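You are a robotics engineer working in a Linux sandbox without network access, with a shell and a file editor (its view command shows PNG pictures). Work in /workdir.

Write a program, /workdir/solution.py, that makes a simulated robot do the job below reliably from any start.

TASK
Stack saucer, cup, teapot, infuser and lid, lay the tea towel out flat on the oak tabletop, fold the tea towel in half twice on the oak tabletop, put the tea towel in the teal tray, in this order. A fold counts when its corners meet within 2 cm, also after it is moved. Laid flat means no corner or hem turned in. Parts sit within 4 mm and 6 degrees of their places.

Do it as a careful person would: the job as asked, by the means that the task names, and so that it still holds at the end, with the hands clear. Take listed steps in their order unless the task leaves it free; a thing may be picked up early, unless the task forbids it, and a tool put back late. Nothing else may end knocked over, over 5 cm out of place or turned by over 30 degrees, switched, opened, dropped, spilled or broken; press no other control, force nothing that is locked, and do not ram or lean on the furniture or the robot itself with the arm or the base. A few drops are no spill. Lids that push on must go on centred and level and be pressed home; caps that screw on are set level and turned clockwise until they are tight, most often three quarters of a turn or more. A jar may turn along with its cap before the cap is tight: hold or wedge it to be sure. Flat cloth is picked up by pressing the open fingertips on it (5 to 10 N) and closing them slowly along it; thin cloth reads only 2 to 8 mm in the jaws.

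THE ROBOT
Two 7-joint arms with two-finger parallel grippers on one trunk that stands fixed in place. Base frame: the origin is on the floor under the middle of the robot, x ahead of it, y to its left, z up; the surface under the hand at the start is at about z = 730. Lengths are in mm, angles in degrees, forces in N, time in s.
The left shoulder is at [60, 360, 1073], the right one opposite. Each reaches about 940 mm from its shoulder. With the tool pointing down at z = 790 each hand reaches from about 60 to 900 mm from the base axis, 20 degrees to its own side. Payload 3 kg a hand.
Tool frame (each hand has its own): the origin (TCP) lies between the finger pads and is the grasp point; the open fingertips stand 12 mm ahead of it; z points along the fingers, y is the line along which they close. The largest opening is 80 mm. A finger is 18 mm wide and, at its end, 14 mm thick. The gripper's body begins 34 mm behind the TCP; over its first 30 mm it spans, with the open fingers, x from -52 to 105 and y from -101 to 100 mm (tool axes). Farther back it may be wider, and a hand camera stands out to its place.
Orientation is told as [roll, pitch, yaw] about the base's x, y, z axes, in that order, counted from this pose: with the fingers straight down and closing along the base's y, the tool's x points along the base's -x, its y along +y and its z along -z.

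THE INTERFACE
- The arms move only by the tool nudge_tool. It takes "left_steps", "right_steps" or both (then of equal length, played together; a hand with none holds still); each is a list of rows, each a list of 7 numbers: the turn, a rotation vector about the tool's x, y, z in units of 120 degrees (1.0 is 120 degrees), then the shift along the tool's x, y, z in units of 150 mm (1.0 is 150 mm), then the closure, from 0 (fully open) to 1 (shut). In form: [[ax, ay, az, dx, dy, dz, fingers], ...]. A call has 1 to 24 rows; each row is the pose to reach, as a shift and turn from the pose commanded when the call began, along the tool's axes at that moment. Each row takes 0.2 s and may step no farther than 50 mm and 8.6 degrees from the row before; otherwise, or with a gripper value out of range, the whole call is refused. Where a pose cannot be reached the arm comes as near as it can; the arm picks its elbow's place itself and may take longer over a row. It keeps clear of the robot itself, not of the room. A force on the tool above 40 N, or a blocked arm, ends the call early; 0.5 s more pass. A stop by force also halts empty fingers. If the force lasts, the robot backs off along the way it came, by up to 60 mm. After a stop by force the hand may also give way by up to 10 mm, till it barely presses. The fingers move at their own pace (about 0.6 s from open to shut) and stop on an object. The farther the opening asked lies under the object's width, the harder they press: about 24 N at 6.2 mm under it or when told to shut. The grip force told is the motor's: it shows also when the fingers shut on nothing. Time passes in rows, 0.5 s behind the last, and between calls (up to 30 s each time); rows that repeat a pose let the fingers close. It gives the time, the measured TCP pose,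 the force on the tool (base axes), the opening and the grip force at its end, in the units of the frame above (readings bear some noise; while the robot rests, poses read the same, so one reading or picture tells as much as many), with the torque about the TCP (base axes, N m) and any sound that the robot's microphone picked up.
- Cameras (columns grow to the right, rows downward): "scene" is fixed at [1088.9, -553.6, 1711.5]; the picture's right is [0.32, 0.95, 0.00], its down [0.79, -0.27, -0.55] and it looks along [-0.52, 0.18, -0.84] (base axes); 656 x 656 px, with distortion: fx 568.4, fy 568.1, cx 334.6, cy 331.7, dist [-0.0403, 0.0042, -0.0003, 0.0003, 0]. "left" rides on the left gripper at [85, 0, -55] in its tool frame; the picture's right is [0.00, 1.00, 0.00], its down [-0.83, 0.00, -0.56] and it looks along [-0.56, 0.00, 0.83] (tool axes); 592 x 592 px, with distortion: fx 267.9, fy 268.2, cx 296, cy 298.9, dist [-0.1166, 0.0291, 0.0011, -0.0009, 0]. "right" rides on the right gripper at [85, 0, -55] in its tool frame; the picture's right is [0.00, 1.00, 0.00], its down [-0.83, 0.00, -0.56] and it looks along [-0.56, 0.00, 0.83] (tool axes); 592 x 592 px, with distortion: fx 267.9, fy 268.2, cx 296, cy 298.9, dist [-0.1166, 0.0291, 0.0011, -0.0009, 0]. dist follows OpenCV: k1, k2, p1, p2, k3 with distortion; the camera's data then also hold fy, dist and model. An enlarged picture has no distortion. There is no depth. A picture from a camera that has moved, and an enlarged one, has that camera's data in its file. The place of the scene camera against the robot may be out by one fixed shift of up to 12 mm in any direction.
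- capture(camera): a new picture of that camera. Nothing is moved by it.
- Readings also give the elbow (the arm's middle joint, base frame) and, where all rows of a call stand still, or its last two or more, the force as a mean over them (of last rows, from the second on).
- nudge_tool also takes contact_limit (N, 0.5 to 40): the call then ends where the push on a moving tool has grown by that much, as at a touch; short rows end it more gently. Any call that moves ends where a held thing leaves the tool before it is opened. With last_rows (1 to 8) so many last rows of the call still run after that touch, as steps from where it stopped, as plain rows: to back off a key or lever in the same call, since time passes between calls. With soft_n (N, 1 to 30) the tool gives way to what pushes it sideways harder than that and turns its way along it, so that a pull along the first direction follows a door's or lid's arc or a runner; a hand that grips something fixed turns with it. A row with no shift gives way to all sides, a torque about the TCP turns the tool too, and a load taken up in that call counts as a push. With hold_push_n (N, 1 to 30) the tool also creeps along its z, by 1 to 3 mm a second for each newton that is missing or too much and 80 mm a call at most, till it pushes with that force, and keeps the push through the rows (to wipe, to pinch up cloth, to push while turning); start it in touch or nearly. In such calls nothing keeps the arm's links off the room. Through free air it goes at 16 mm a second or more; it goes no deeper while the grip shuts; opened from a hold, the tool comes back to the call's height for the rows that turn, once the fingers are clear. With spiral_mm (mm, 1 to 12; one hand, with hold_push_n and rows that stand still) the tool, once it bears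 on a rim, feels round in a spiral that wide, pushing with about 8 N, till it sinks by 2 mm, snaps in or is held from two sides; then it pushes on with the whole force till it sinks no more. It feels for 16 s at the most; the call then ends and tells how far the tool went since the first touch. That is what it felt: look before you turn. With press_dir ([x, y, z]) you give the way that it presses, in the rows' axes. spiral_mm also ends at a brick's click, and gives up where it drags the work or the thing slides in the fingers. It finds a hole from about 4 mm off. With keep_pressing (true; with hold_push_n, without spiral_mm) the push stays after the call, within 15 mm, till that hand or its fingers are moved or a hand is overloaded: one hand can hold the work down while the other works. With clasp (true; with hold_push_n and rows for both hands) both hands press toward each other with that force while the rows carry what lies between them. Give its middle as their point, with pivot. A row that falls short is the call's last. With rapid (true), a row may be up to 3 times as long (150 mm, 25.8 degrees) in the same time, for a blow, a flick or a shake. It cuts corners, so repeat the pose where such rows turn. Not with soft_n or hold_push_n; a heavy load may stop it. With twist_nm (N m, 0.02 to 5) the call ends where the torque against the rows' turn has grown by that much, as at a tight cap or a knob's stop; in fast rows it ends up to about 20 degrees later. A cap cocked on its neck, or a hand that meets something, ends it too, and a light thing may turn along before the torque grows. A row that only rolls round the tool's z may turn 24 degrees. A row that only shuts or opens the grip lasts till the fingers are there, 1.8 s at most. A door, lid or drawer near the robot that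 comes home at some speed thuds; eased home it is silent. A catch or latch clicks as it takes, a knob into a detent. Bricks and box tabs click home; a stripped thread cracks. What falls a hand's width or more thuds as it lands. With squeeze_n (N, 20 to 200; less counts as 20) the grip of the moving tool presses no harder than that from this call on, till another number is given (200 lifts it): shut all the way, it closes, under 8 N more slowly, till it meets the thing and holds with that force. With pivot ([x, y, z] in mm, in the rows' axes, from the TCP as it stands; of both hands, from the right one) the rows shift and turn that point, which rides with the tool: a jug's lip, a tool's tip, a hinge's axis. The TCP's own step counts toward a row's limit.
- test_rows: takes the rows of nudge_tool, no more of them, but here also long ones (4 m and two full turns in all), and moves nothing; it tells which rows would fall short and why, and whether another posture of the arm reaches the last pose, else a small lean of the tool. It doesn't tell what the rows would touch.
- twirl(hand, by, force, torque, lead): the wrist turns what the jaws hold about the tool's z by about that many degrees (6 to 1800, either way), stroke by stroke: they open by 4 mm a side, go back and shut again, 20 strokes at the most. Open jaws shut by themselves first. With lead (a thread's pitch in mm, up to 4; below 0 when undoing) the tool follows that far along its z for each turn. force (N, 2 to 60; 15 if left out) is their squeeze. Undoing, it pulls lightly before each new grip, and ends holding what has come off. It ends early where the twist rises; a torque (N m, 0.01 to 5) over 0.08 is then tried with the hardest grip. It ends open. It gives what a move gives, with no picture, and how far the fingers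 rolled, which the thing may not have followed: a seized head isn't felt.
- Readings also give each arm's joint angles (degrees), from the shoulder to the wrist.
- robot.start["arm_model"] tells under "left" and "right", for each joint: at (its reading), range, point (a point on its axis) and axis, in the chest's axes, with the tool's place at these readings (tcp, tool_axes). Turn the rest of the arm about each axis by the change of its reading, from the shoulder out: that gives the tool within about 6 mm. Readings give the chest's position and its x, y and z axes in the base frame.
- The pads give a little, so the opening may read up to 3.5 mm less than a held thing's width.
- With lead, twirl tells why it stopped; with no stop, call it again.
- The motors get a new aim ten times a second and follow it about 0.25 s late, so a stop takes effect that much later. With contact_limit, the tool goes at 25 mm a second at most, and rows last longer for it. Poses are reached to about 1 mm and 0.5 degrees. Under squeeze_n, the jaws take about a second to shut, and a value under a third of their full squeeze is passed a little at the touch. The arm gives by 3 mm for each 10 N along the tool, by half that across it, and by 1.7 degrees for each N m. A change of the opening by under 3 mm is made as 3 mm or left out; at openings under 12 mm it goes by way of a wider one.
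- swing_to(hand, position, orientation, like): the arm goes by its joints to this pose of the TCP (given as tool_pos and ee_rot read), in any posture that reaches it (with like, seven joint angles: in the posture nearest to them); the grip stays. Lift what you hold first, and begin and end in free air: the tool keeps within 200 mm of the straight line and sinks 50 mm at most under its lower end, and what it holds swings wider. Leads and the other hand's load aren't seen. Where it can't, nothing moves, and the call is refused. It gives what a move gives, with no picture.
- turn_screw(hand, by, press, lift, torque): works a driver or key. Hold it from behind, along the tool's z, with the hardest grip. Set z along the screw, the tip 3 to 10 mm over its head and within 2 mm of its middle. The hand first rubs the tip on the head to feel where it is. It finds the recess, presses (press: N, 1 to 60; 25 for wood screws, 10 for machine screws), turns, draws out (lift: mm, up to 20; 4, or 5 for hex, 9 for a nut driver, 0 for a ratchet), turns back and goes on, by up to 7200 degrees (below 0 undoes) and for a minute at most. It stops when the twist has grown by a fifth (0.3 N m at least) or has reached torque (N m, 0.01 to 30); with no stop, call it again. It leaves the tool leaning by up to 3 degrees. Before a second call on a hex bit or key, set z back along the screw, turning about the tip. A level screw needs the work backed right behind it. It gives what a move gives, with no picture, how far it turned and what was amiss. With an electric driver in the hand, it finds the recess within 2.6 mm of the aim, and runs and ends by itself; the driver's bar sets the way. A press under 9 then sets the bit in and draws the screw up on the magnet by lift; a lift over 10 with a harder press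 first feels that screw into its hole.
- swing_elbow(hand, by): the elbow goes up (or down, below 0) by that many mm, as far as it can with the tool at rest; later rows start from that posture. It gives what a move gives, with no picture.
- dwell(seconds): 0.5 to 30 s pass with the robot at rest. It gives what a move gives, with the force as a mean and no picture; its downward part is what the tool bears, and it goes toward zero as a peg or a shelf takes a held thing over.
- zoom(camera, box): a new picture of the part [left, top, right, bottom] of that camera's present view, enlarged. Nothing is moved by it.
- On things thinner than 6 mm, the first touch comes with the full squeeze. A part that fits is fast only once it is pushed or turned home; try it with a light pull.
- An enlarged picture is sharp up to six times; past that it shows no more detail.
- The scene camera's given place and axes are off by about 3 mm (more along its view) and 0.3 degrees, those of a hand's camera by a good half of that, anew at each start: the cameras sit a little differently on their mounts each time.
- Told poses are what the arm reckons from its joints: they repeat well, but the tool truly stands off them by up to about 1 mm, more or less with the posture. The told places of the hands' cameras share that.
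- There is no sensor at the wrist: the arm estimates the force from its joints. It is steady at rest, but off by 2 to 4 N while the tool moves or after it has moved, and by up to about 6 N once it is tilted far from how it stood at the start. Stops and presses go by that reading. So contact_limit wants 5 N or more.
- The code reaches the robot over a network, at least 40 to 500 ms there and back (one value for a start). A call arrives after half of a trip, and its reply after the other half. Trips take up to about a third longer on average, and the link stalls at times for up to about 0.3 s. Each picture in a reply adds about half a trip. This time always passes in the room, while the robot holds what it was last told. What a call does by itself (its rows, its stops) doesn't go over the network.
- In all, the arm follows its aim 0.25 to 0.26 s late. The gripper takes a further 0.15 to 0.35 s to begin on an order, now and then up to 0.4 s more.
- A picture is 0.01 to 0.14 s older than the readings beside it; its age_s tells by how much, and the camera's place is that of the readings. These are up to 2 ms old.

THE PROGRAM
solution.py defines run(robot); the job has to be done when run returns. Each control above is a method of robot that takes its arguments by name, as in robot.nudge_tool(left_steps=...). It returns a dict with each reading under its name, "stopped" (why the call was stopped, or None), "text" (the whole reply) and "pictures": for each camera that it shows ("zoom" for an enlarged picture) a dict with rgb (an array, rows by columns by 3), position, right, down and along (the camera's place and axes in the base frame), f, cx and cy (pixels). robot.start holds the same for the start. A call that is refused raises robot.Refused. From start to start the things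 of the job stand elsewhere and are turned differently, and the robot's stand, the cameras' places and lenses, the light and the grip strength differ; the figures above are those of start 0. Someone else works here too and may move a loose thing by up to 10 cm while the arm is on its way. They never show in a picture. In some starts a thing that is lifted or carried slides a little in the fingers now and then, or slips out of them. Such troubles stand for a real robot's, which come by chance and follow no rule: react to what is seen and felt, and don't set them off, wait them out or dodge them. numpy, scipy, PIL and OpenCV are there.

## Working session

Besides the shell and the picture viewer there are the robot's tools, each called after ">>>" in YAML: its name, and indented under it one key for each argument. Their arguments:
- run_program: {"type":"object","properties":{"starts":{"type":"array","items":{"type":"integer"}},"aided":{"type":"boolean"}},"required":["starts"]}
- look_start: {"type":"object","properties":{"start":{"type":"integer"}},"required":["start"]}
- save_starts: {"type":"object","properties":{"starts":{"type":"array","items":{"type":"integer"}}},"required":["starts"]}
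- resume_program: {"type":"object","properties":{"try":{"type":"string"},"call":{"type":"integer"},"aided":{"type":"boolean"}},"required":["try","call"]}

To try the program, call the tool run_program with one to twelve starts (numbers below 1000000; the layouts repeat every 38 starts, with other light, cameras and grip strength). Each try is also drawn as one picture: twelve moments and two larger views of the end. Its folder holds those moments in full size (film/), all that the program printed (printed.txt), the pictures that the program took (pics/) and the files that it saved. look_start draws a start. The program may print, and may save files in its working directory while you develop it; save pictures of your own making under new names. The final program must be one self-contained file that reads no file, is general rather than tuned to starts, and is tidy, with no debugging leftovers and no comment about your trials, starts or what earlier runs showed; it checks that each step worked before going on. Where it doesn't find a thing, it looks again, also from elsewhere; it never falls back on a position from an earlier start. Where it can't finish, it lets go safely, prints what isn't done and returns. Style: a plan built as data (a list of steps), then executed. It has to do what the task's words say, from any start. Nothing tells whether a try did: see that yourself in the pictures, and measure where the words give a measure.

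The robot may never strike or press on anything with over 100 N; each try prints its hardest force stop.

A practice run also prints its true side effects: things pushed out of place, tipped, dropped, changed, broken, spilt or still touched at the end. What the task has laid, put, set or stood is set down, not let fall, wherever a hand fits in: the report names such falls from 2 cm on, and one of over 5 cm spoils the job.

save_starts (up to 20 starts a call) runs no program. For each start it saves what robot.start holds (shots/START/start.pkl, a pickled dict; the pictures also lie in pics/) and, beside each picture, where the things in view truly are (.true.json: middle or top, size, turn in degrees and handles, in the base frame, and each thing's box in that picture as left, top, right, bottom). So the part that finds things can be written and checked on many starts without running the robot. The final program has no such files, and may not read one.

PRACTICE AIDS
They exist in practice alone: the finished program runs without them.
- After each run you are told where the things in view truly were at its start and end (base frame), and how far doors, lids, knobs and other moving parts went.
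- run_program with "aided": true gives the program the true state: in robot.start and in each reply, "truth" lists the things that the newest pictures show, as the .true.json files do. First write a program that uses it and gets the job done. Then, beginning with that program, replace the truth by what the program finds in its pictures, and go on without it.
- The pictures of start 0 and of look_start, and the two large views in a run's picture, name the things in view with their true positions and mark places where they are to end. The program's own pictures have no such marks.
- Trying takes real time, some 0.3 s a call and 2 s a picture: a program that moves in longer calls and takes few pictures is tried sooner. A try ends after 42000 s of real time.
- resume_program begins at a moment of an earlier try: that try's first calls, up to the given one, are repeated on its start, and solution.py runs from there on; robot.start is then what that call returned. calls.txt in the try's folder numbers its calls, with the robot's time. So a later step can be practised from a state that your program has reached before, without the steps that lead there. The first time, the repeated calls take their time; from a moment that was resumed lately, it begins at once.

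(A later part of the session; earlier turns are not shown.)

```bash
cd /workdir; cat dev/core.py dev/job.py
```

```text
import time
from dataclasses import dataclass
from itertools import combinations, product

import cv2
import numpy as np
from scipy import ndimage, optimize
from scipy.spatial.transform import Rotation

HANDS = ("left", "right")
TABLE_Z = 730.0
UP = np.array([0.0, 0.0, 1.0])
TOOL_DOWN = np.diag([-1.0, 1.0, -1.0])
SHOULDER = {"left": np.array([60.0, 360.0, 1073.0]), "right": np.array([60.0, -360.0, 1073.0])}
CAMERA_AT = np.array([85.0, 0.0, -55.0])
CAMERA_AXES = np.array([[0.0, 1.0, 0.0], [-0.8281, 0.0, -0.5606], [-0.5606, 0.0, 0.8281]])
TIP = 12.0
OPEN = 80.0
HAND_BODY = np.array([(x, y, z) for x in (-35, 35) for y in (-101, -50, 0, 50, 101) for z in (-34, -100)]
                     + [(x, y, z) for x in (-52, 70, 105) for y in (-22, 22) for z in (-34, -85)]
                     + [(55 * np.cos(a), 55 * np.sin(a), z) for a in np.arange(8) * np.pi / 4 for z in (-140, -210)])
BALLS = np.array([50.0, 50.0, 42.0, 55.0, 62.0, 65.0, 60.0, 60.0, 65.0, 70.0, 85.0])
LEANS = np.array(sorted(np.arange(-35.0, 66.0, 2.5), key=abs))
IMPOSSIBLE = 1e4


# ---------------------------------------------------------------- geometry

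def norm(v):
    return np.linalg.norm(v, axis=-1)


def unit(v):
    v = np.asarray(v, float)
    return v / np.maximum(norm(v), 1e-9)[..., None]


def wrap(angle, period=360.0):
    return (angle + period / 2) % period - period / 2


def heading(v):
    return np.degrees(np.arctan2(v[..., 1], v[..., 0]))


def bearing(angle):
    angle = np.radians(angle)
    return np.stack([np.cos(angle), np.sin(angle), 0.0 * angle], -1)


def lacking(value, wanted, scale=10.0):
    """A cost that grows as a value falls short of what is wanted."""
    return (np.maximum(wanted - value, 0.0) / scale) ** 2


def ramp(x, low, high):
    return np.clip((x - low) / (high - low), 0.0, 1.0)


def at_height(p, z):
    return np.asarray(p, float) * [1.0, 1.0, 0.0] + UP * z


def turn(axis, angle):
    x, y, z = unit(axis)
    cross = np.array([[0.0, -z, y], [z, 0.0, -x], [-y, x, 0.0]])
    return np.eye(3) + np.sin(np.radians(angle)) * cross + (1 - np.cos(np.radians(angle))) * cross @ cross


def tipped(axis):
    """The shortest turn that takes the vertical to this axis."""
    return turn((-axis[1], axis[0], 0.0), np.degrees(np.arccos(np.clip(axis[2], -1, 1))))


def angle_between(a, b):
    return float(np.degrees(Rotation.from_matrix(a.T @ b).magnitude()))


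def tool_axes(yaw, lean=0.0, toward=None):
    """Fingers down at this yaw, then leant so that they point toward the given heading."""
    toward = yaw if toward is None else toward
    return turn(bearing(toward - 90), lean) @ turn(UP, yaw) @ TOOL_DOWN


def yaw_of(axes):
    """The yaw that tool_axes was given for these axes."""
    return heading(tipped(-axes[:, 2]).T @ axes[:, 1]) - 90.0


def other(hand):
    return "left" if hand == "right" else "right"


def azimuth(hand, p):
    return heading(p - SHOULDER[hand])


def wrist_roll(hand, p, yaw):
    """How far the last joint stands from the middle of its range at this yaw (it ends at 164)."""
    return wrap(yaw - azimuth(hand, p) - (45.0 if hand == "right" else -45.0))


def wrist_centre(hand, p, pointing):
    """Where the arm's wrist is when the fingers point this way at p."""
    outward = bearing(azimuth(hand, p))
    side = unit(UP * np.sum(outward * pointing, -1, keepdims=True) - outward * pointing[..., 2:])
    return p - 207.0 * pointing - 88.0 * side


def spare_reach(hand, p, pointing=-UP):
    """How far the arm is from being fully stretched or fully bent."""
    distance = norm(wrist_centre(hand, p, pointing) - SHOULDER[hand])
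    return np.minimum(distance - 228.0, 712.0 - distance)


def strain(hand, p, axes):
    """A cost that grows as a pose nears the limits of the arm and is huge beyond them."""
    spare = (spare_reach(hand, p, axes[:, 2]) / 40.0, (160.0 - abs(wrist_roll(hand, p, yaw_of(axes)))) / 30.0)
    return sum(30.0 * lacking(x, 1.0, 1.0) + (x < 0) * IMPOSSIBLE for x in spare)


def lean_for_reach(hand, p):
    """The least lean of the tool along the arm with which it reaches p, and whether there is one."""
    offset, sin, cos = (p - SHOULDER[hand])[..., None, :], np.sin(np.radians(LEANS)), np.cos(np.radians(LEANS))
    distance = np.hypot(norm(offset[..., :2]) - 207.0 * sin - 88.0 * cos, offset[..., 2] + 207.0 * cos - 88.0 * sin)
    spare = np.minimum(np.minimum(distance - 228.0, 712.0 - distance), 10.0)
    return LEANS[np.argmax(spare, -1)], spare.max(-1) > 5.0


def leant_for_reach(hand, p, yaw):
    return tool_axes(yaw, lean_for_reach(hand, p)[0], azimuth(hand, p))


def arm_balls(hand, p, pointing, yaw):
    """The middles of balls, with the radii BALLS, that cover the arm from the gripper to the shoulder."""
    shoulder, wrist = SHOULDER[hand], wrist_centre(hand, p, pointing)
    outward, distance = unit(wrist - shoulder), np.clip(norm(wrist - shoulder), 100.0, 718.0)[..., None]
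    along = (326.0 ** 2 - 393.0 ** 2 + distance ** 2) / (2 * distance)
    elbow = shoulder + outward * along + unit(UP - outward * outward[..., 2:]) * np.sqrt(326.0 ** 2 - along ** 2)
    across = unit(np.cross(bearing(yaw), pointing))
    body, camera = p - 66.0 * pointing, np.cross(across, pointing)
    return np.stack(np.broadcast_arrays(body - 62.0 * across, body + 62.0 * across, body + 70.0 * camera,
                                        p - 130.0 * pointing, p - 207.0 * pointing, *np.linspace(wrist, elbow, 4),
                                        (elbow + shoulder) / 2, shoulder), -2)


def posed_balls(hand, p, axes):
    return arm_balls(hand, p, axes[:, 2], yaw_of(axes))


def arm_gap(first, second):
    """How far the balls of two arms stay apart; a single point stands for a shoulder."""
    radii = BALLS[:, None] + BALLS[-second.shape[-2]:]
    return (norm(first[..., :, None, :] - second[..., None, :, :]) - radii).min((-1, -2))


def crowding(first, second):
    """A cost that grows as the two arms near each other."""
    gap = arm_gap(first, second)
    return lacking(gap, 110.0, 12.0) + (gap < 12.0) * IMPOSSIBLE


def hand_points(p, axes, gap):
    """Points on the outside of the fingers, the gripper, its camera and the wrist."""
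    fingers = [(x, side * (gap / 2 + y), z) for x in (-9, 9) for side in (-1, 1)
               for y, z in ((0, TIP), (14, TIP), (22, -15))]
    return p + np.vstack([fingers, HAND_BODY]) @ axes.T


# ---------------------------------------------------------------- cameras

class View:
    """A picture with its camera model. A hand's camera is given the opening of its fingers.

    tones holds redness, yellowness and brightness, all logarithmic so that shade changes only the last.
    """

    def __init__(self, picture, gap=None):
        self.rgb = np.asarray(picture["rgb"])
        self.origin = np.asarray(picture["position"], float)
        self.axes = np.array([picture["right"], picture["down"], picture["along"]], float)
        self.focal = np.array([picture["f"], picture.get("fy") or picture["f"]], float)
        self.centre = np.array([picture["cx"], picture["cy"]], float)
        dist = picture.get("dist")
        self.dist = np.zeros(5) if dist is None else np.asarray(dist, float)
        self.gap = gap
        r, g, b = np.moveaxis(np.log(cv2.GaussianBlur(self.rgb.astype(np.float32), (0, 0), 0.7) + 4.0), -1, 0)
        self.tones = np.stack([r - g, g - b, (r + g + b) / 3], -1)

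    def distort(self, xy):
        k1, k2, p1, p2, k3 = self.dist
        x, y = xy[..., 0], xy[..., 1]
        r2 = np.minimum(x * x + y * y, 6.0)
        k = 1 + r2 * (k1 + r2 * (k2 + r2 * k3))
        return np.stack([x * k + 2 * p1 * x * y + p2 * (r2 + 2 * x * x),
                         y * k + p1 * (r2 + 2 * y * y) + 2 * p2 * x * y], -1)

    def slopes(self, points):
        local = (np.asarray(points, float) - self.origin) @ self.axes.T
        return local[..., :2] / np.maximum(local[..., 2:], 1e-3)

    def project(self, points):
        return self.distort(self.slopes(points)) * self.focal + self.centre

    def sample(self, image, points):
        """The image's values at these points, and which of them lie in the picture clear of the hand."""
        xy = self.slopes(points)
        pixels = self.distort(xy) * self.focal + self.centre
        seen = np.all((pixels >= 1) & (pixels <= np.array(self.rgb.shape[1::-1]) - 2), -1)
        if self.gap is not None:
            across, down = np.abs(xy[..., 0]), xy[..., 1]
            beside = across * (100.0 - 45.0 * np.clip(down - 0.3, 0, 1)) - self.gap / 2
            seen &= (down < 0.2) | ((down < 0.72) & ((beside < -3.0) | (beside > 22.0 + 45.0 * (down - 0.2))))
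        flat = np.clip(pixels, -9, 9999).reshape(-1, 2).astype(np.float32)
        padded = np.resize(flat, (len(flat) // 1024 + 1, 1024, 2))
        values = cv2.remap(image, padded, None, cv2.INTER_LINEAR, borderMode=cv2.BORDER_REPLICATE)
        return values.reshape(-1, *image.shape[2:])[:len(flat)].reshape(seen.shape + image.shape[2:]), seen


# ---------------------------------------------------------------- motion

class Rig:
    """The robot, driven by absolute poses in the base frame."""

    def __init__(self, robot):
        self.robot = robot
        self.reading = robot.start
        self.aim = {hand: self.pose(hand) for hand in HANDS}
        self.gap = {hand: self.width(hand) if self.width(hand) > 10 else 0.0 for hand in HANDS}
        self.cast = {}

    def call(self, control, **arguments):
        reply = getattr(self.robot, control)(**arguments)
        if "left_tool_pos" in reply:
            self.reading = reply
        return reply

    def pose(self, hand):
        rotation = Rotation.from_euler("xyz", self.reading[hand + "_ee_rot"], degrees=True)
        return np.array(self.reading[hand + "_tool_pos"], float), rotation.as_matrix() @ TOOL_DOWN

    def width(self, hand):
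        return float(self.reading[hand + "_width"])

    def force(self, hand):
        return np.array(self.reading.get(hand + "_mean force", self.reading[hand + "_wrist_force"]), float)

    def view(self, camera, picture):
        view = View(picture, self.width(camera) if camera in HANDS else None)
        view.tones -= self.cast.get(camera, 0.0)
        return view

    def capture(self, camera):
        return self.view(camera, self.call("capture", camera=camera)["pictures"][camera])

    def zoom(self, hand, point, radius):
        """An enlarged picture of the hand's camera that shows so many mm round a point."""
        p, axes = self.pose(hand)
        lens = View(self.robot.start["pictures"][hand])
        local = CAMERA_AXES @ (axes.T @ (point - p) - CAMERA_AT)
        half = float(np.clip(lens.focal[0] * radius * norm(local) / local[2] ** 2, 50, 290))
        middle = np.clip(lens.distort(local[:2] / local[2]) * lens.focal + lens.centre, half, lens.rgb.shape[0] - half)
        box = [int(x) for x in (*(middle - half), *(middle + half))]
        return self.view(hand, self.call("zoom", camera=hand, box=box)["pictures"]["zoom"])

    def samples(self, legs, step, swing):
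        """Cuts legs ({hand: (position, axes, gap)}, None = as before) into rows that the arms may take."""
        hands = [hand for hand in HANDS if any(hand in leg for leg in legs)]
        now = {hand: (*self.aim[hand], self.gap[hand]) for hand in hands}
        rows = []
        for leg in legs:
            goal = {}
            for hand in hands:
                wanted = tuple(leg.get(hand, ())) + (None,) * 3
                goal[hand] = tuple(old if new is None else new for old, new in zip(now[hand], wanted))
            count = leg.get("rows", 1)
            for hand in hands:
                count = max(count, norm(goal[hand][0] - now[hand][0]) / step,
                            angle_between(now[hand][1], goal[hand][1]) / swing)
            count = int(np.ceil(count - 0.01))
            for share in np.arange(1, count + 1) / max(count, 1):
                row = {}
                for hand in hands:
                    (p, axes, gap), (q, goal_axes, goal_gap) = now[hand], goal[hand]
                    spin = Rotation.from_matrix(axes.T @ goal_axes).as_rotvec()
                    row[hand] = (p + (q - p) * share, axes @ Rotation.from_rotvec(spin * share).as_matrix(),
                                 gap + (goal_gap - gap) * share)
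                rows.append(row)
            now = goal
        return rows

    def steps(self, hand, rows):
        origin, base = self.aim[hand]
        return [[float(v) for v in (*np.degrees(Rotation.from_matrix(base.T @ axes).as_rotvec()) / 120.0,
                                    *base.T @ (p - origin) / 150.0, np.clip(round(1 - gap / OPEN, 6), 0, 1))]
                for p, axes, gap in (row[hand] for row in rows)]

    def play(self, legs, step=48.0, swing=8.4, **options):
        """Runs the legs. Tells whether the hands got to their end."""
        rows = self.samples(legs, step, swing)
        while rows:
            part, rows = rows[:21], rows[21:]
            reply = self.call("nudge_tool", **{hand + "_steps": self.steps(hand, part) for hand in part[0]}, **options)
            arrived = not reply["stopped"]
            for hand, (p, axes, gap) in part[-1].items():
                true_p, true_axes = self.pose(hand)
                near = norm(true_p - p) < 15.0 and angle_between(true_axes, axes) < 4.0
                exact = near and not reply["stopped"] and "hold_push_n" not in options
                self.aim[hand] = (p, axes) if exact else (true_p, true_axes)
                self.gap[hand] = gap
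                arrived = arrived and near
            if not arrived:
                return False
        return True

    def can(self, legs):
        """Whether the arms would get through these legs without coming near each other."""
        gaps = [arm_gap(*(posed_balls(hand, *row.get(hand, self.aim[hand])[:2]) for hand in HANDS))
                for row in [{}] + self.samples(legs, 60.0, 30.0)]
        if min(gaps) < min(5.0, gaps[0] - 3.0):
            return False
        rows = self.samples(legs, np.inf, np.inf)[:24]
        reply = self.call("test_rows", **{hand + "_steps": self.steps(hand, rows) for hand in rows[0]})
        return not any("would fall short" in key for key in reply)

    def settle(self, *hands):
        """Lets the hands come to rest and counts further steps from where they truly are."""
        self.play([{hand: () for hand in hands}])
        for hand in hands:
            self.aim[hand] = self.pose(hand)

    def route(self, hand, start, goal, gap=None, parts=4):
        """Poses from start to goal that keep off the shoulder and turn the wrist the way its joint allows."""
        ends = [(norm(p[:2] - SHOULDER[hand][:2]), azimuth(hand, p), p[2], wrist_roll(hand, p, yaw_of(axes)),
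                 *axes[:, 2]) for p, axes in (start, goal)]
        poses = []
        for radius, angle, z, roll, *pointing in np.linspace(*np.array(ends), parts + 1)[1:-1]:
            p = at_height(SHOULDER[hand] + bearing(angle) * radius, z)
            yaw = roll - wrist_roll(hand, p, 0.0)
            axes = tipped(-unit(pointing)) @ tool_axes(yaw)
            poses.append((p, axes if spare_reach(hand, p, axes[:, 2]) > 4.0 else leant_for_reach(hand, p, yaw), gap))
        return poses + [(*goal, gap)]

    def move(self, hand, *poses, **options):
        return self.play([{hand: pose} for pose in poses], **options)


# ---------------------------------------------------------------- the workplace

RANKS = np.array([0, 1, 2, 3, 5, 7, 10, 15, 22, 32, 50, 80, 120, 200])


class Failed(Exception):
    """A step did not come out as it should."""


class Job:
    """The robot together with what it has found out about the table."""

    def __init__(self, robot):
        self.rig = Rig(robot)
        self.table = self.tray = self.tea_tray = self.towel = self.outline = None
        self.placings, self.homes, self.under = {}, {}, {}

    def holds(self, hand):
        return self.rig.gap[hand] == 0.0 and self.rig.width(hand) > 1.1

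    def free_hands(self):
        return [hand for hand in HANDS if not self.holds(hand)]

    def posts(self, skip=()):
        """What stands on the table, as upright cylinders: x, y, radius, top."""
        posts = [(0.0, 0.0, 0.0, 0.0)]
        for part, placing in self.placings.items():
            if part not in skip:
                posts.append((*placing.foot[:2], part.radius, placing.foot[2] + part.height))
                posts += [(*(placing.foot + bearing(placing.handle) * r)[:2], 8.0, placing.foot[2] + h + 6.0)
                          for r, h in part.limbs]
        for frame, half, height in ((self.tray, TRAY_HALF, TRAY_RIM), (self.tea_tray, TEA_TRAY_HALF, TEA_TRAY_RIM)):
            if frame:
                rim = frame.grid(*half, half[0] / 8)
                posts += [(*p[:2], 6.0, TABLE_Z + height) for p in (*rim[0], *rim[-1], *rim[:, 0], *rim[:, -1])]
        return np.array(posts)

    def clearance(self, p, axes, gap, posts):
        """How far the hand stays from the posts, from the table and from whatever lies beyond its far edge."""
        points = hand_points(p, axes, gap)
        beside = norm(points[:, None, :2] - posts[:, :2]) - posts[:, 2]
        room = min(np.maximum(beside, points[:, None, 2] - posts[:, 3]).min(),
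                   points[-len(HAND_BODY):, 2].min() - TABLE_Z)
        return min(room, TABLE_HALF[0] + 20.0 - self.table.local(points)[:, 0].max()) if self.table else room

    def pose_cost(self, hand, p, axes, gap, posts):
        """The arm's strain in a pose plus a cost for coming near anything, the other arm included if it is busy."""
        cost = strain(hand, p, axes)
        if cost < IMPOSSIBLE:
            room = self.clearance(p, axes, gap, posts)
            cost += 10.0 * lacking(room, 25.0) + (room < 4.0) * IMPOSSIBLE
            arm = posed_balls(other(hand), *self.rig.aim[other(hand)])
            cost += crowding(posed_balls(hand, p, axes), arm if self.holds(other(hand)) else arm[-1:])
        return cost

    def turn_cost(self, hand, p, axes):
        """A small cost for the turn of the wrist that the way to a pose takes."""
        here, now = self.rig.aim[hand]
        return abs(wrist_roll(hand, p, yaw_of(axes)) - wrist_roll(hand, here, yaw_of(now))) / 30.0

    def way(self, hand, p, axes, gap):
        """The poses of the lowest way to a pose that passes over everything."""
        here, now = self.rig.aim[hand]
        posts = self.posts()
        for floor in np.arange(TABLE_Z + 60.0, TABLE_Z + 330.0, 40.0):
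            start, goal = ((at_height(q, max(q[2], floor)), r) for q, r in ((here, now), (p, axes)))
            poses = self.rig.route(hand, start, goal, gap, 8)
            if all(self.clearance(q, r, OPEN, posts) > 25.0 for q, r, _ in poses):
                break
        return [start, *self.rig.route(hand, start, goal, gap), (p, axes)]

    def legs_to(self, goals):
        """The legs that take empty hands to poses, given as {hand: (position, axes, gap)}."""
        ways = {hand: self.way(hand, *goal) for hand, goal in goals.items()}
        return [dict(zip(ways, poses), rows=0) for poses in zip(*ways.values())] + [{hand: () for hand in goals}]

    def go(self, goals):
        if not self.rig.play(self.legs_to(goals)):
            raise Failed("the way of the " + " and the ".join(goals) + " hand was barred")

    def go_to_best(self, options):
        """Takes a hand to the cheapest option (cost, hand, position, axes) that a dry run finds a way to."""
        options = sorted((option for option in options if option[0] < IMPOSSIBLE), key=lambda option: option[0])
        for rank in RANKS[RANKS < len(options)]:
            _, hand, p, axes = options[rank]
            self.park(other(hand))
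            if self.rig.can(self.legs_to({hand: (p, axes, OPEN)})):
                self.go({hand: (p, axes, OPEN)})
                return hand
        raise Failed("no hand gets to where it could look from")

    def park(self, *hands):
        """Takes those of these hands that are free out of the way."""
        goals = {}
        for hand in hands:
            angle = 50.0 if hand == "left" else -50.0
            p = at_height(SHOULDER[hand] + bearing(angle) * 350.0, 1090.0)
            if not self.holds(hand) and norm(self.rig.aim[hand][0] - p) > 20.0:
                goals[hand] = (p, tool_axes(angle), OPEN)
        if goals:
            self.go(goals)

    def look(self, target, distance):
        """A picture of a point from above, by the hand that gets there best."""
        posts, options = self.posts(), []
        for hand, yaw, lean in product(self.free_hands(), np.arange(0.0, 360.0, 20.0), (-17.0, -8.0, 0.0, 10.0, 20.0, 30.0)):
            axes = tool_axes(yaw, lean)
            p = target - axes @ (unit((-0.3, 0.0, 1.0)) * distance + CAMERA_AT)
            cost = self.pose_cost(hand, p, axes, OPEN, posts) + self.turn_cost(hand, p, axes) + (lean + 17.0) / 2
            options.append((cost + norm(p - self.rig.aim[hand][0]) / 60.0, hand, p, axes))
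        return self.capture(self.go_to_best(options))

    def hover(self, target, distance, hands=HANDS, last=None):
        """Takes a hand over a point, so that its wrist can turn half round there, to about the yaw last."""
        posts, options = self.posts(), []
        for hand, yaw, lean in product(hands, np.arange(0.0, 360.0, 15.0), (0.0, -12.0, 12.0, -24.0, 24.0)):
            pair = [tool_axes(yaw + half_turn, lean, azimuth(hand, target)) for half_turn in (180.0, 0.0)]
            p = target - pair[0][:, 2] * distance
            cost = sum(self.pose_cost(hand, p, axes, OPEN, posts) for axes in pair) + abs(lean)
            cost += self.turn_cost(hand, p, pair[0]) + (0.0 if last is None else abs(wrap(yaw - last)) / 10.0)
            options.append((cost + norm(p - self.rig.aim[hand][0]) / 60.0, hand, p, pair[0]))
        return self.go_to_best(options)

    def turn_half_round(self, hand):
        """Two looks half a turn apart cancel how the camera sits on its mount."""
        p, axes = self.rig.aim[hand]
        roll = np.copysign(90.0, wrist_roll(hand, p, yaw_of(axes)))
        self.rig.move(hand, (p, axes @ turn(UP, roll)), (p, axes @ turn(UP, 2 * roll)), (), swing=20.0)

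    def capture(self, camera):
        """A picture in white light; a camera's first one of the tabletop tells its colour cast."""
        view = self.rig.capture(camera)
        if self.table and camera not in self.rig.cast:
            cast = colour_cast(view, self.table)
            if cast is not None:
                self.rig.cast[camera] = cast
                view.tones -= cast
        return view


def survey(job):
    """Finds the table, the trays and the tea things."""
    rig = job.rig
    views = [rig.view(camera, picture) for camera, picture in rig.robot.start["pictures"].items()]
    job.table = job.table or find_table(views)
    if job.table is None:
        job.park(*HANDS)
        views += [rig.capture("scene")] + [job.look(np.array([520.0, y, TABLE_Z]), 420.0) for y in (-250.0, 250.0)]
        job.table = find_table(views)
    if job.table is None:
        raise Failed("the table was not found")
    views = [job.look(job.table.at(-60.0, v), 400.0) for v in (-220.0, 240.0)]
    job.table = find_table(views + [rig.view("scene", rig.robot.start["pictures"]["scene"])]) or job.table
    for u, v in ((40.0, 280.0), (-60.0, 0.0), (-150.0, 300.0), (60.0, -240.0)):
        views.append(job.look(job.table.at(u, v), 370.0))
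        job.tray = find_tray(views, job.table, tealness, TRAY_HALF, TRAY_RIM)
        job.tea_tray = find_tray(views, job.table, brownness, TEA_TRAY_HALF, TEA_TRAY_RIM)
        job.placings = search_parts(views, PARTS, job.table)
        if job.tray and job.tea_tray and len(job.placings) == len(PARTS):
            break
    else:
        raise Failed("a tray or one of the tea things was not found")
    for part in (CUP, TEAPOT):
        job.placings[part].handle = handle_heading(views, part, job.placings[part])
    job.towel = job.table.at(-60.0, 0.0)
```

```bash
cd /workdir; cat dev/cloth.py
```

```text
# ---------------------------------------------------------------- seeing the towel

TOWEL = np.array([392.0, 270.0])


def yellowness(view):
    red, yellow, _ = np.moveaxis(view.tones, -1, 0)
    return (ramp(yellow - red, 0.28, 0.62) * ramp(red, -0.2, -0.05)).astype(np.float32)


@dataclass
class Tip:
    """A pointed place of the outline, with ways to pinch it: a cost, the middle and the tool's yaw."""
    point: np.ndarray
    angle: float
    pinches: list


class Outline:
    """The towel as it shows from above: its area, its middle, and points 2 mm apart round its rim."""
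    CELL = 1.5

    def __init__(self, views, table):
        points = table.grid(TABLE_HALF[0] + 45.0, TABLE_HALF[1], self.CELL, 2.0)[:-int(45.0 / self.CELL)]
        cover, count = pooled(views, [yellowness(view) for view in views], points)
        labels, number = ndimage.label(ndimage.binary_opening(ndimage.gaussian_filter(cover, 0.7) > 0.5))
        sizes = np.bincount(labels.ravel(), minlength=2)[1:] * self.CELL ** 2
        if sizes.max() < 1500.0:
            raise Failed("the towel was not seen")
        mask = ndimage.binary_fill_holes(labels == np.argmax(sizes) + 1)
        self.area, self.middle = mask.sum() * self.CELL ** 2, points[mask].mean(0)
        contour = max(cv2.findContours(mask.astype(np.uint8), cv2.RETR_EXTERNAL, cv2.CHAIN_APPROX_NONE)[0], key=len)
        columns, rows = contour[:, 0].T
        rim = ndimage.gaussian_filter1d(points[rows, columns], 1.0, axis=0, mode="wrap")
        length = np.cumsum(norm(rim - np.roll(rim, 1, 0)))
        chosen = np.searchsorted(length, np.arange(0.0, length[-1], 2.0))
        self.rim, self.sure = rim[chosen], ndimage.binary_erosion(count > 0, iterations=3, border_value=1)[rows, columns][chosen]
        if np.cross(self.rim, np.roll(self.rim, -1, 0))[:, 2].sum() < 0:
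            self.rim, self.sure = self.rim[::-1], self.sure[::-1]
        self.rim += np.cross(unit(np.roll(self.rim, -2, 0) - np.roll(self.rim, 2, 0)), UP) * self.CELL / 2

    def tips(self):
        rim, count = self.rim, len(self.rim)
        ahead, behind = np.roll(rim, -18, 0) - rim, np.roll(rim, 18, 0) - rim
        angle = (heading(behind) - heading(ahead)) % 360.0
        sharpest = (angle == ndimage.minimum_filter1d(angle, 31, mode="wrap")) & (angle < 140.0)
        tips = []
        for i in np.flatnonzero(sharpest & ndimage.minimum_filter1d(self.sure, 31, mode="wrap")):
            pinches = []
            for way in (1, -1):
                near, middle, far, across = (rim[(i + way * k) % count] for k in (4, 15, 27, -15))
                inward = np.cross(UP, unit(far - near)) * way
                point = middle + inward * min(12.0, norm(across - middle) / 2)
                pinches += [(abs(skew) / 4.0, point, heading(inward) + skew) for skew in (0.0, -20.0, 20.0)]
            inward = unit(unit(ahead[i]) + unit(behind[i]))
            pinches += [(12.0, rim[i] + inward * 34.0, heading(inward) + 90.0), (18.0, rim[i] + inward * 34.0, heading(inward))]
            tips.append(Tip(rim[i], angle[i], pinches))
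        return tips

    def box(self, angle):
        """The frame and the size of the rectangle that the rim follows, with u nearest to this heading."""
        centre, _, turned = cv2.minAreaRect(self.rim[:, :2].astype(np.float32))
        frame = Frame((*centre, 0.0), angle + wrap(turned - angle, 90.0))
        for _ in range(3):
            local = frame.local(self.rim)[:, :2]
            half, sides, slopes = np.abs(local).max(0), np.zeros((2, 2)), []
            for axis, sign in product((0, 1), (-1, 1)):
                on = (local[:, axis] * sign > half[axis] / 2) & (np.abs(local[:, 1 - axis]) < 0.7 * half[1 - axis])
                along, out = local[on, 1 - axis], local[on, axis]
                if on.sum() < 10:
                    return frame, 2 * half
                sides[axis, (sign + 1) // 2] = np.median(out)
                slopes.append((np.polyfit(along, out, 1)[0] * (1 if axis else -1), half[1 - axis] ** 2))
            slope = np.average(np.array(slopes)[:, 0], weights=np.array(slopes)[:, 1])
            frame = Frame(frame.at(*sides.mean(1)), frame.angle + np.degrees(np.arctan(slope)))
        return frame, sides[:, 1] - sides[:, 0]

    def edges_across(self, frame, u, band=25.0):
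        """Where the rim lies on both sides of a frame's u axis, near this place along it."""
        local = frame.local(self.rim)
        near = local[np.abs(local[:, 0] - u) < band, 1]
        if not (np.any(near < 0) and np.any(near > 0)):
            raise Failed("the towel has lost its shape")
        return np.array([np.median(near[near < 0]), np.median(near[near > 0])])

    def dents(self, frame, size):
        """How far the rim stays from each corner of a rectangle, and its deepest dent anywhere."""
        corners = frame.at(size[0] / 2 * np.array([-1, -1, 1, 1]), size[1] / 2 * np.array([-1, 1, -1, 1]), 2.0)
        return norm(self.rim - corners[:, None]).min(1), -frame.outside(size / 2, self.rim).min()


def see_towel(job, closely=False):
    """The outline of the towel on the table. Closely takes two looks from right above it."""
    views = []
    for place in (job.towel, job.table.at(-120.0, -150.0), job.table.at(-120.0, 120.0), job.table.at(100.0, 0.0)):
        if closely and not views:
            hand = job.hover(place, 360.0)
            views.append(job.capture(hand))
            job.turn_half_round(hand)
            views.append(job.capture(hand))
        else:
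            views.append(job.look(place, 430.0))
        try:
            outline = Outline(views, job.table)
        except Failed:
            continue
        job.towel = outline.middle
        note('towel', outline)
        if outline.sure.mean() > 0.97 or len(views) > 3:
            return outline
    raise Failed("the towel was not found")


# ---------------------------------------------------------------- handling cloth

def clear_of_trays(job, points):
    return np.minimum(job.tray.outside(TRAY_HALF, points), job.tea_tray.outside(TEA_TRAY_HALF, points))


def clear_of_china(job, points, radius=0.0):
    """How far points, or level discs round them, are from the tea things with their handles."""
    room = np.inf
    for part, placing in job.placings.items():
        reach = max([part.radius] + [r for r, _ in part.limbs]) / 2 + part.radius / 2
        beside = norm((points - placing.foot)[..., :2]) - reach - radius
        room = np.minimum(room, np.maximum(beside, points[..., 2] - placing.foot[2] - part.height))
    return room


def stage_cost(job, stage):
    """The cost of hands at places, given as {hand: (positions, yaws)} for any number of candidates at once."""
    cost, arms = 0.0, []
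    for hand, (p, yaw) in stage.items():
        lean, reached = lean_for_reach(hand, p)
        sin, cos = (f(np.radians(lean))[..., None] for f in (np.sin, np.cos))
        arms.append(arm_balls(hand, p, bearing(azimuth(hand, p)) * sin - UP * cos, yaw))
        cost = cost + (lean / 15.0) ** 2 + ~reached * IMPOSSIBLE
        cost = cost + lacking(160.0 - np.abs(wrist_roll(hand, p, yaw)), 25.0, 4.0)
        gripper = arms[-1][..., :6, :] - UP * 35.0
        cost = cost + lacking(clear_of_china(job, gripper, 45.0).min(-1), 35.0, 4.0)
        cost = cost + lacking(gripper[..., 2].min(-1), TABLE_Z + 35.0, 2.0)
        cost = cost + lacking(np.maximum(clear_of_trays(job, p), p[..., 2] - TABLE_Z - 15.0), 55.0, 1.5)
        cost = cost + lacking(p[..., 0], 230.0) + lacking(-job.table.local(p)[..., 0], 100.0 - TABLE_HALF[0], 2.0)
    return cost + crowding(*arms, *(SHOULDER[other(hand)][None] for hand in stage if len(stage) == 1))


def candidate(index, shape, stage):
    """One candidate's stage out of a stage of many."""
    return {hand: (np.broadcast_to(p, (*shape, 3))[index], np.broadcast_to(yaw, shape)[index])
            for hand, (p, yaw) in stage.items()}


def legs_through(job, stages):
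    """Legs through stages, with the tools leant for reach. Two hands turn round each other without parting."""
    now = {hand: (p, yaw_of(axes)) for hand, (p, axes) in job.rig.aim.items()}
    legs = []
    for stage in stages:
        rolls = {hand: [wrist_roll(hand, *now[hand]), wrist_roll(hand, *stage[hand])] for hand in stage}
        parts = max(max(abs(rolls[hand][1] - rolls[hand][0]) / 60.0, norm(p - now[hand][0]) / 170.0)
                    for hand, (p, _) in stage.items())
        for share in np.linspace(0.0, 1.0, int(parts) + 2)[1:]:
            places = {hand: now[hand][0] + (p - now[hand][0]) * share for hand, (p, _) in stage.items()}
            if len(stage) == 2:
                spans = [at_height(x["left"][0] - x["right"][0], 0.0) for x in (now, stage)]
                angle = heading(spans[0]) + wrap(heading(spans[1]) - heading(spans[0])) * share
                half = bearing(angle) * np.interp(share, (0, 1), norm(spans)) / 2
                middle = (places["left"] + places["right"]) / 2
                places = {hand: at_height(middle + half * side, places[hand][2]) for hand, side in zip(HANDS, (1, -1))}
            legs.append({hand: (p, leant_for_reach(hand, p, np.interp(share, (0, 1), rolls[hand]) - wrist_roll(hand, p, 0.0)))
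                         for hand, p in places.items()})
        now.update(stage)
    return legs


def choose(job, what, costs, stages_of):
    """The index of the cheapest candidate whose stages clear everything and pass a dry run."""
    order, posts = np.argsort(costs, axis=None), job.posts()
    for flat in order[RANKS[RANKS < len(order)]]:
        index = np.unravel_index(flat, costs.shape)
        if costs[index] < IMPOSSIBLE:
            legs = legs_through(job, stages_of(index))
            room = min(job.clearance(*pose, 20.0, posts) for row in job.rig.samples(legs, 60.0, 30.0)[1:] for *pose, _ in row.values())
            note('choose', what[:22], costs[index], room, [(hand[0], job.table.local(p).astype(int), int(wrap(y - job.table.angle))) for hand, (p, y) in stages_of(index)[-1].items()] if room > 9 else '')
            if room > 9.0 and job.rig.can(legs):
                return index
    raise Failed("no way was found to " + what)


def convey(job, stages, step=40.0):
    """Takes the cloth through stages and checks that the hands still have it."""
    arrived = job.rig.play(legs_through(job, stages), step=step)
    note('convey', 'towel')
    if not all(job.holds(hand) for stage in stages for hand in stage):
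        raise Failed("the towel slipped out of the fingers")
    if not arrived:
        raise Failed("the hands did not get through with the towel")


def raised(job, hands, h):
    """The stage right above where the hands are."""
    return {hand: (at_height(job.rig.aim[hand][0], TABLE_Z + h), yaw_of(job.rig.aim[hand][1])) for hand in hands}


def press_poses(job, hand, ways, gap):
    """Costs and poses for setting both fingertips on the cloth, from ways to do so: a cost, the middle and the yaw."""
    posts, options = job.posts(), []
    for (extra, point, yaw), half_turn, lean in product(ways, (0.0, 180.0), (0.0, 10.0, -10.0, 20.0, -20.0, 30.0, -30.0)):
        axes = tool_axes(yaw + half_turn, lean)
        p = at_height(point, TABLE_Z + 2.0 - TIP * axes[2, 2] + 9.0 * abs(axes[2, 0]))
        cost = extra + job.pose_cost(hand, p, axes, gap, posts) + abs(lean)
        if cost < IMPOSSIBLE:
            options.append((cost + job.turn_cost(hand, p, axes) / 4, {hand: (p, axes)}))
    return options


def press_pairs(job, ways, gap):
    """The same for both hands at once, from each hand's ways."""
    options = [press_poses(job, hand, ways[hand], gap) for hand in HANDS]
    if not all(options):
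        return []
    left, right = (np.array([posed_balls(hand, *poses[hand]) for _, poses in some]) for hand, some in zip(HANDS, options))
    crowds = crowding(left[:, None], right) / 2
    return [(a[0] + b[0] + crowd, {**a[1], **b[1]})
            for (a, b), crowd in zip(product(*options), crowds.ravel()) if crowd < IMPOSSIBLE / 2]


def reachable(job, options, gap):
    """The poses of the cheapest option (cost, {hand: pose}) that a dry run finds a way to."""
    options = sorted((option for option in options if option[0] < IMPOSSIBLE), key=lambda option: option[0])
    for rank in RANKS[RANKS < len(options)]:
        poses = options[rank][1]
        job.park(*(hand for hand in HANDS if hand not in poses or rank > 2))
        above = {hand: (p + UP * 60.0, axes, gap) for hand, (p, axes) in poses.items()}
        if job.rig.can(job.legs_to(above) + [poses]):
            note('reach', rank, options[rank][0], [(hand[0], job.table.local(p)[:2], yaw_of(axes) - job.table.angle, np.degrees(np.arccos(-axes[2, 2] * 0.999999))) for hand, (p, axes) in poses.items()])
            return poses
    raise Failed("the hands do not get to the towel")


def press(job, poses, gap, force, close):
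    """Presses the open fingertips on the cloth at poses ({hand: (position, axes)}) and may close them along it."""
    rig = job.rig
    job.go({hand: (p + UP * 60.0, axes, gap) for hand, (p, axes) in poses.items()})
    rig.play([{hand: (p + UP * 8.0,) for hand, (p, _) in poses.items()}], step=26.0)
    upright = all(axes[2, 2] < -0.999 for _, axes in poses.values())
    for hands in [list(poses)] if upright else [[hand] for hand in poses]:
        legs = [dict(dict.fromkeys(hands, ()), rows=5)]
        if close:
            legs += [dict(dict.fromkeys(hands, (None, None, 0.0)), rows=6), dict(dict.fromkeys(hands, ()), rows=2)]
        rig.play(legs, hold_push_n=force, press_dir=[float(x) for x in -poses[hands[0]][1][2]])


def pinch(job, poses, gap, force=7.0):
    """Pinches up the cloth at poses. Tells whether every hand has it."""
    press(job, poses, gap, force, True)
    job.rig.play([{hand: (job.rig.aim[hand][0] + UP * 8.0,) for hand in poses}])
    note('pinch', [job.rig.width(hand) for hand in poses], 'towel')
    return all(job.holds(hand) for hand in poses)


def release(job, hands, gap=50.0):
    rig = job.rig
    if not hands:
        return
    rig.play([dict.fromkeys(hands, (None, None, gap))])
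    rig.play([{hand: (rig.aim[hand][0] + UP * 90.0,) for hand in hands}], step=30.0)


def stretch(job, longest):
    """Parts the hands slowly until the cloth between them is taut. Gives how far apart they then are."""
    rig = job.rig
    span = rig.aim["left"][0] - rig.aim["right"][0]
    outward = unit(span) * max(longest - norm(span), 6.0) / 2
    places = {hand: rig.aim[hand][0] + outward * side for hand, side in zip(HANDS, (1, -1))}
    rig.play([{hand: (p, leant_for_reach(hand, p, yaw_of(rig.aim[hand][1]))) for hand, p in places.items()}],
             step=10.0, contact_limit=6.0)
    note('stretch', norm(rig.pose("left")[0] - rig.pose("right")[0]), 'towel')
    return norm(rig.pose("left")[0] - rig.pose("right")[0])
```

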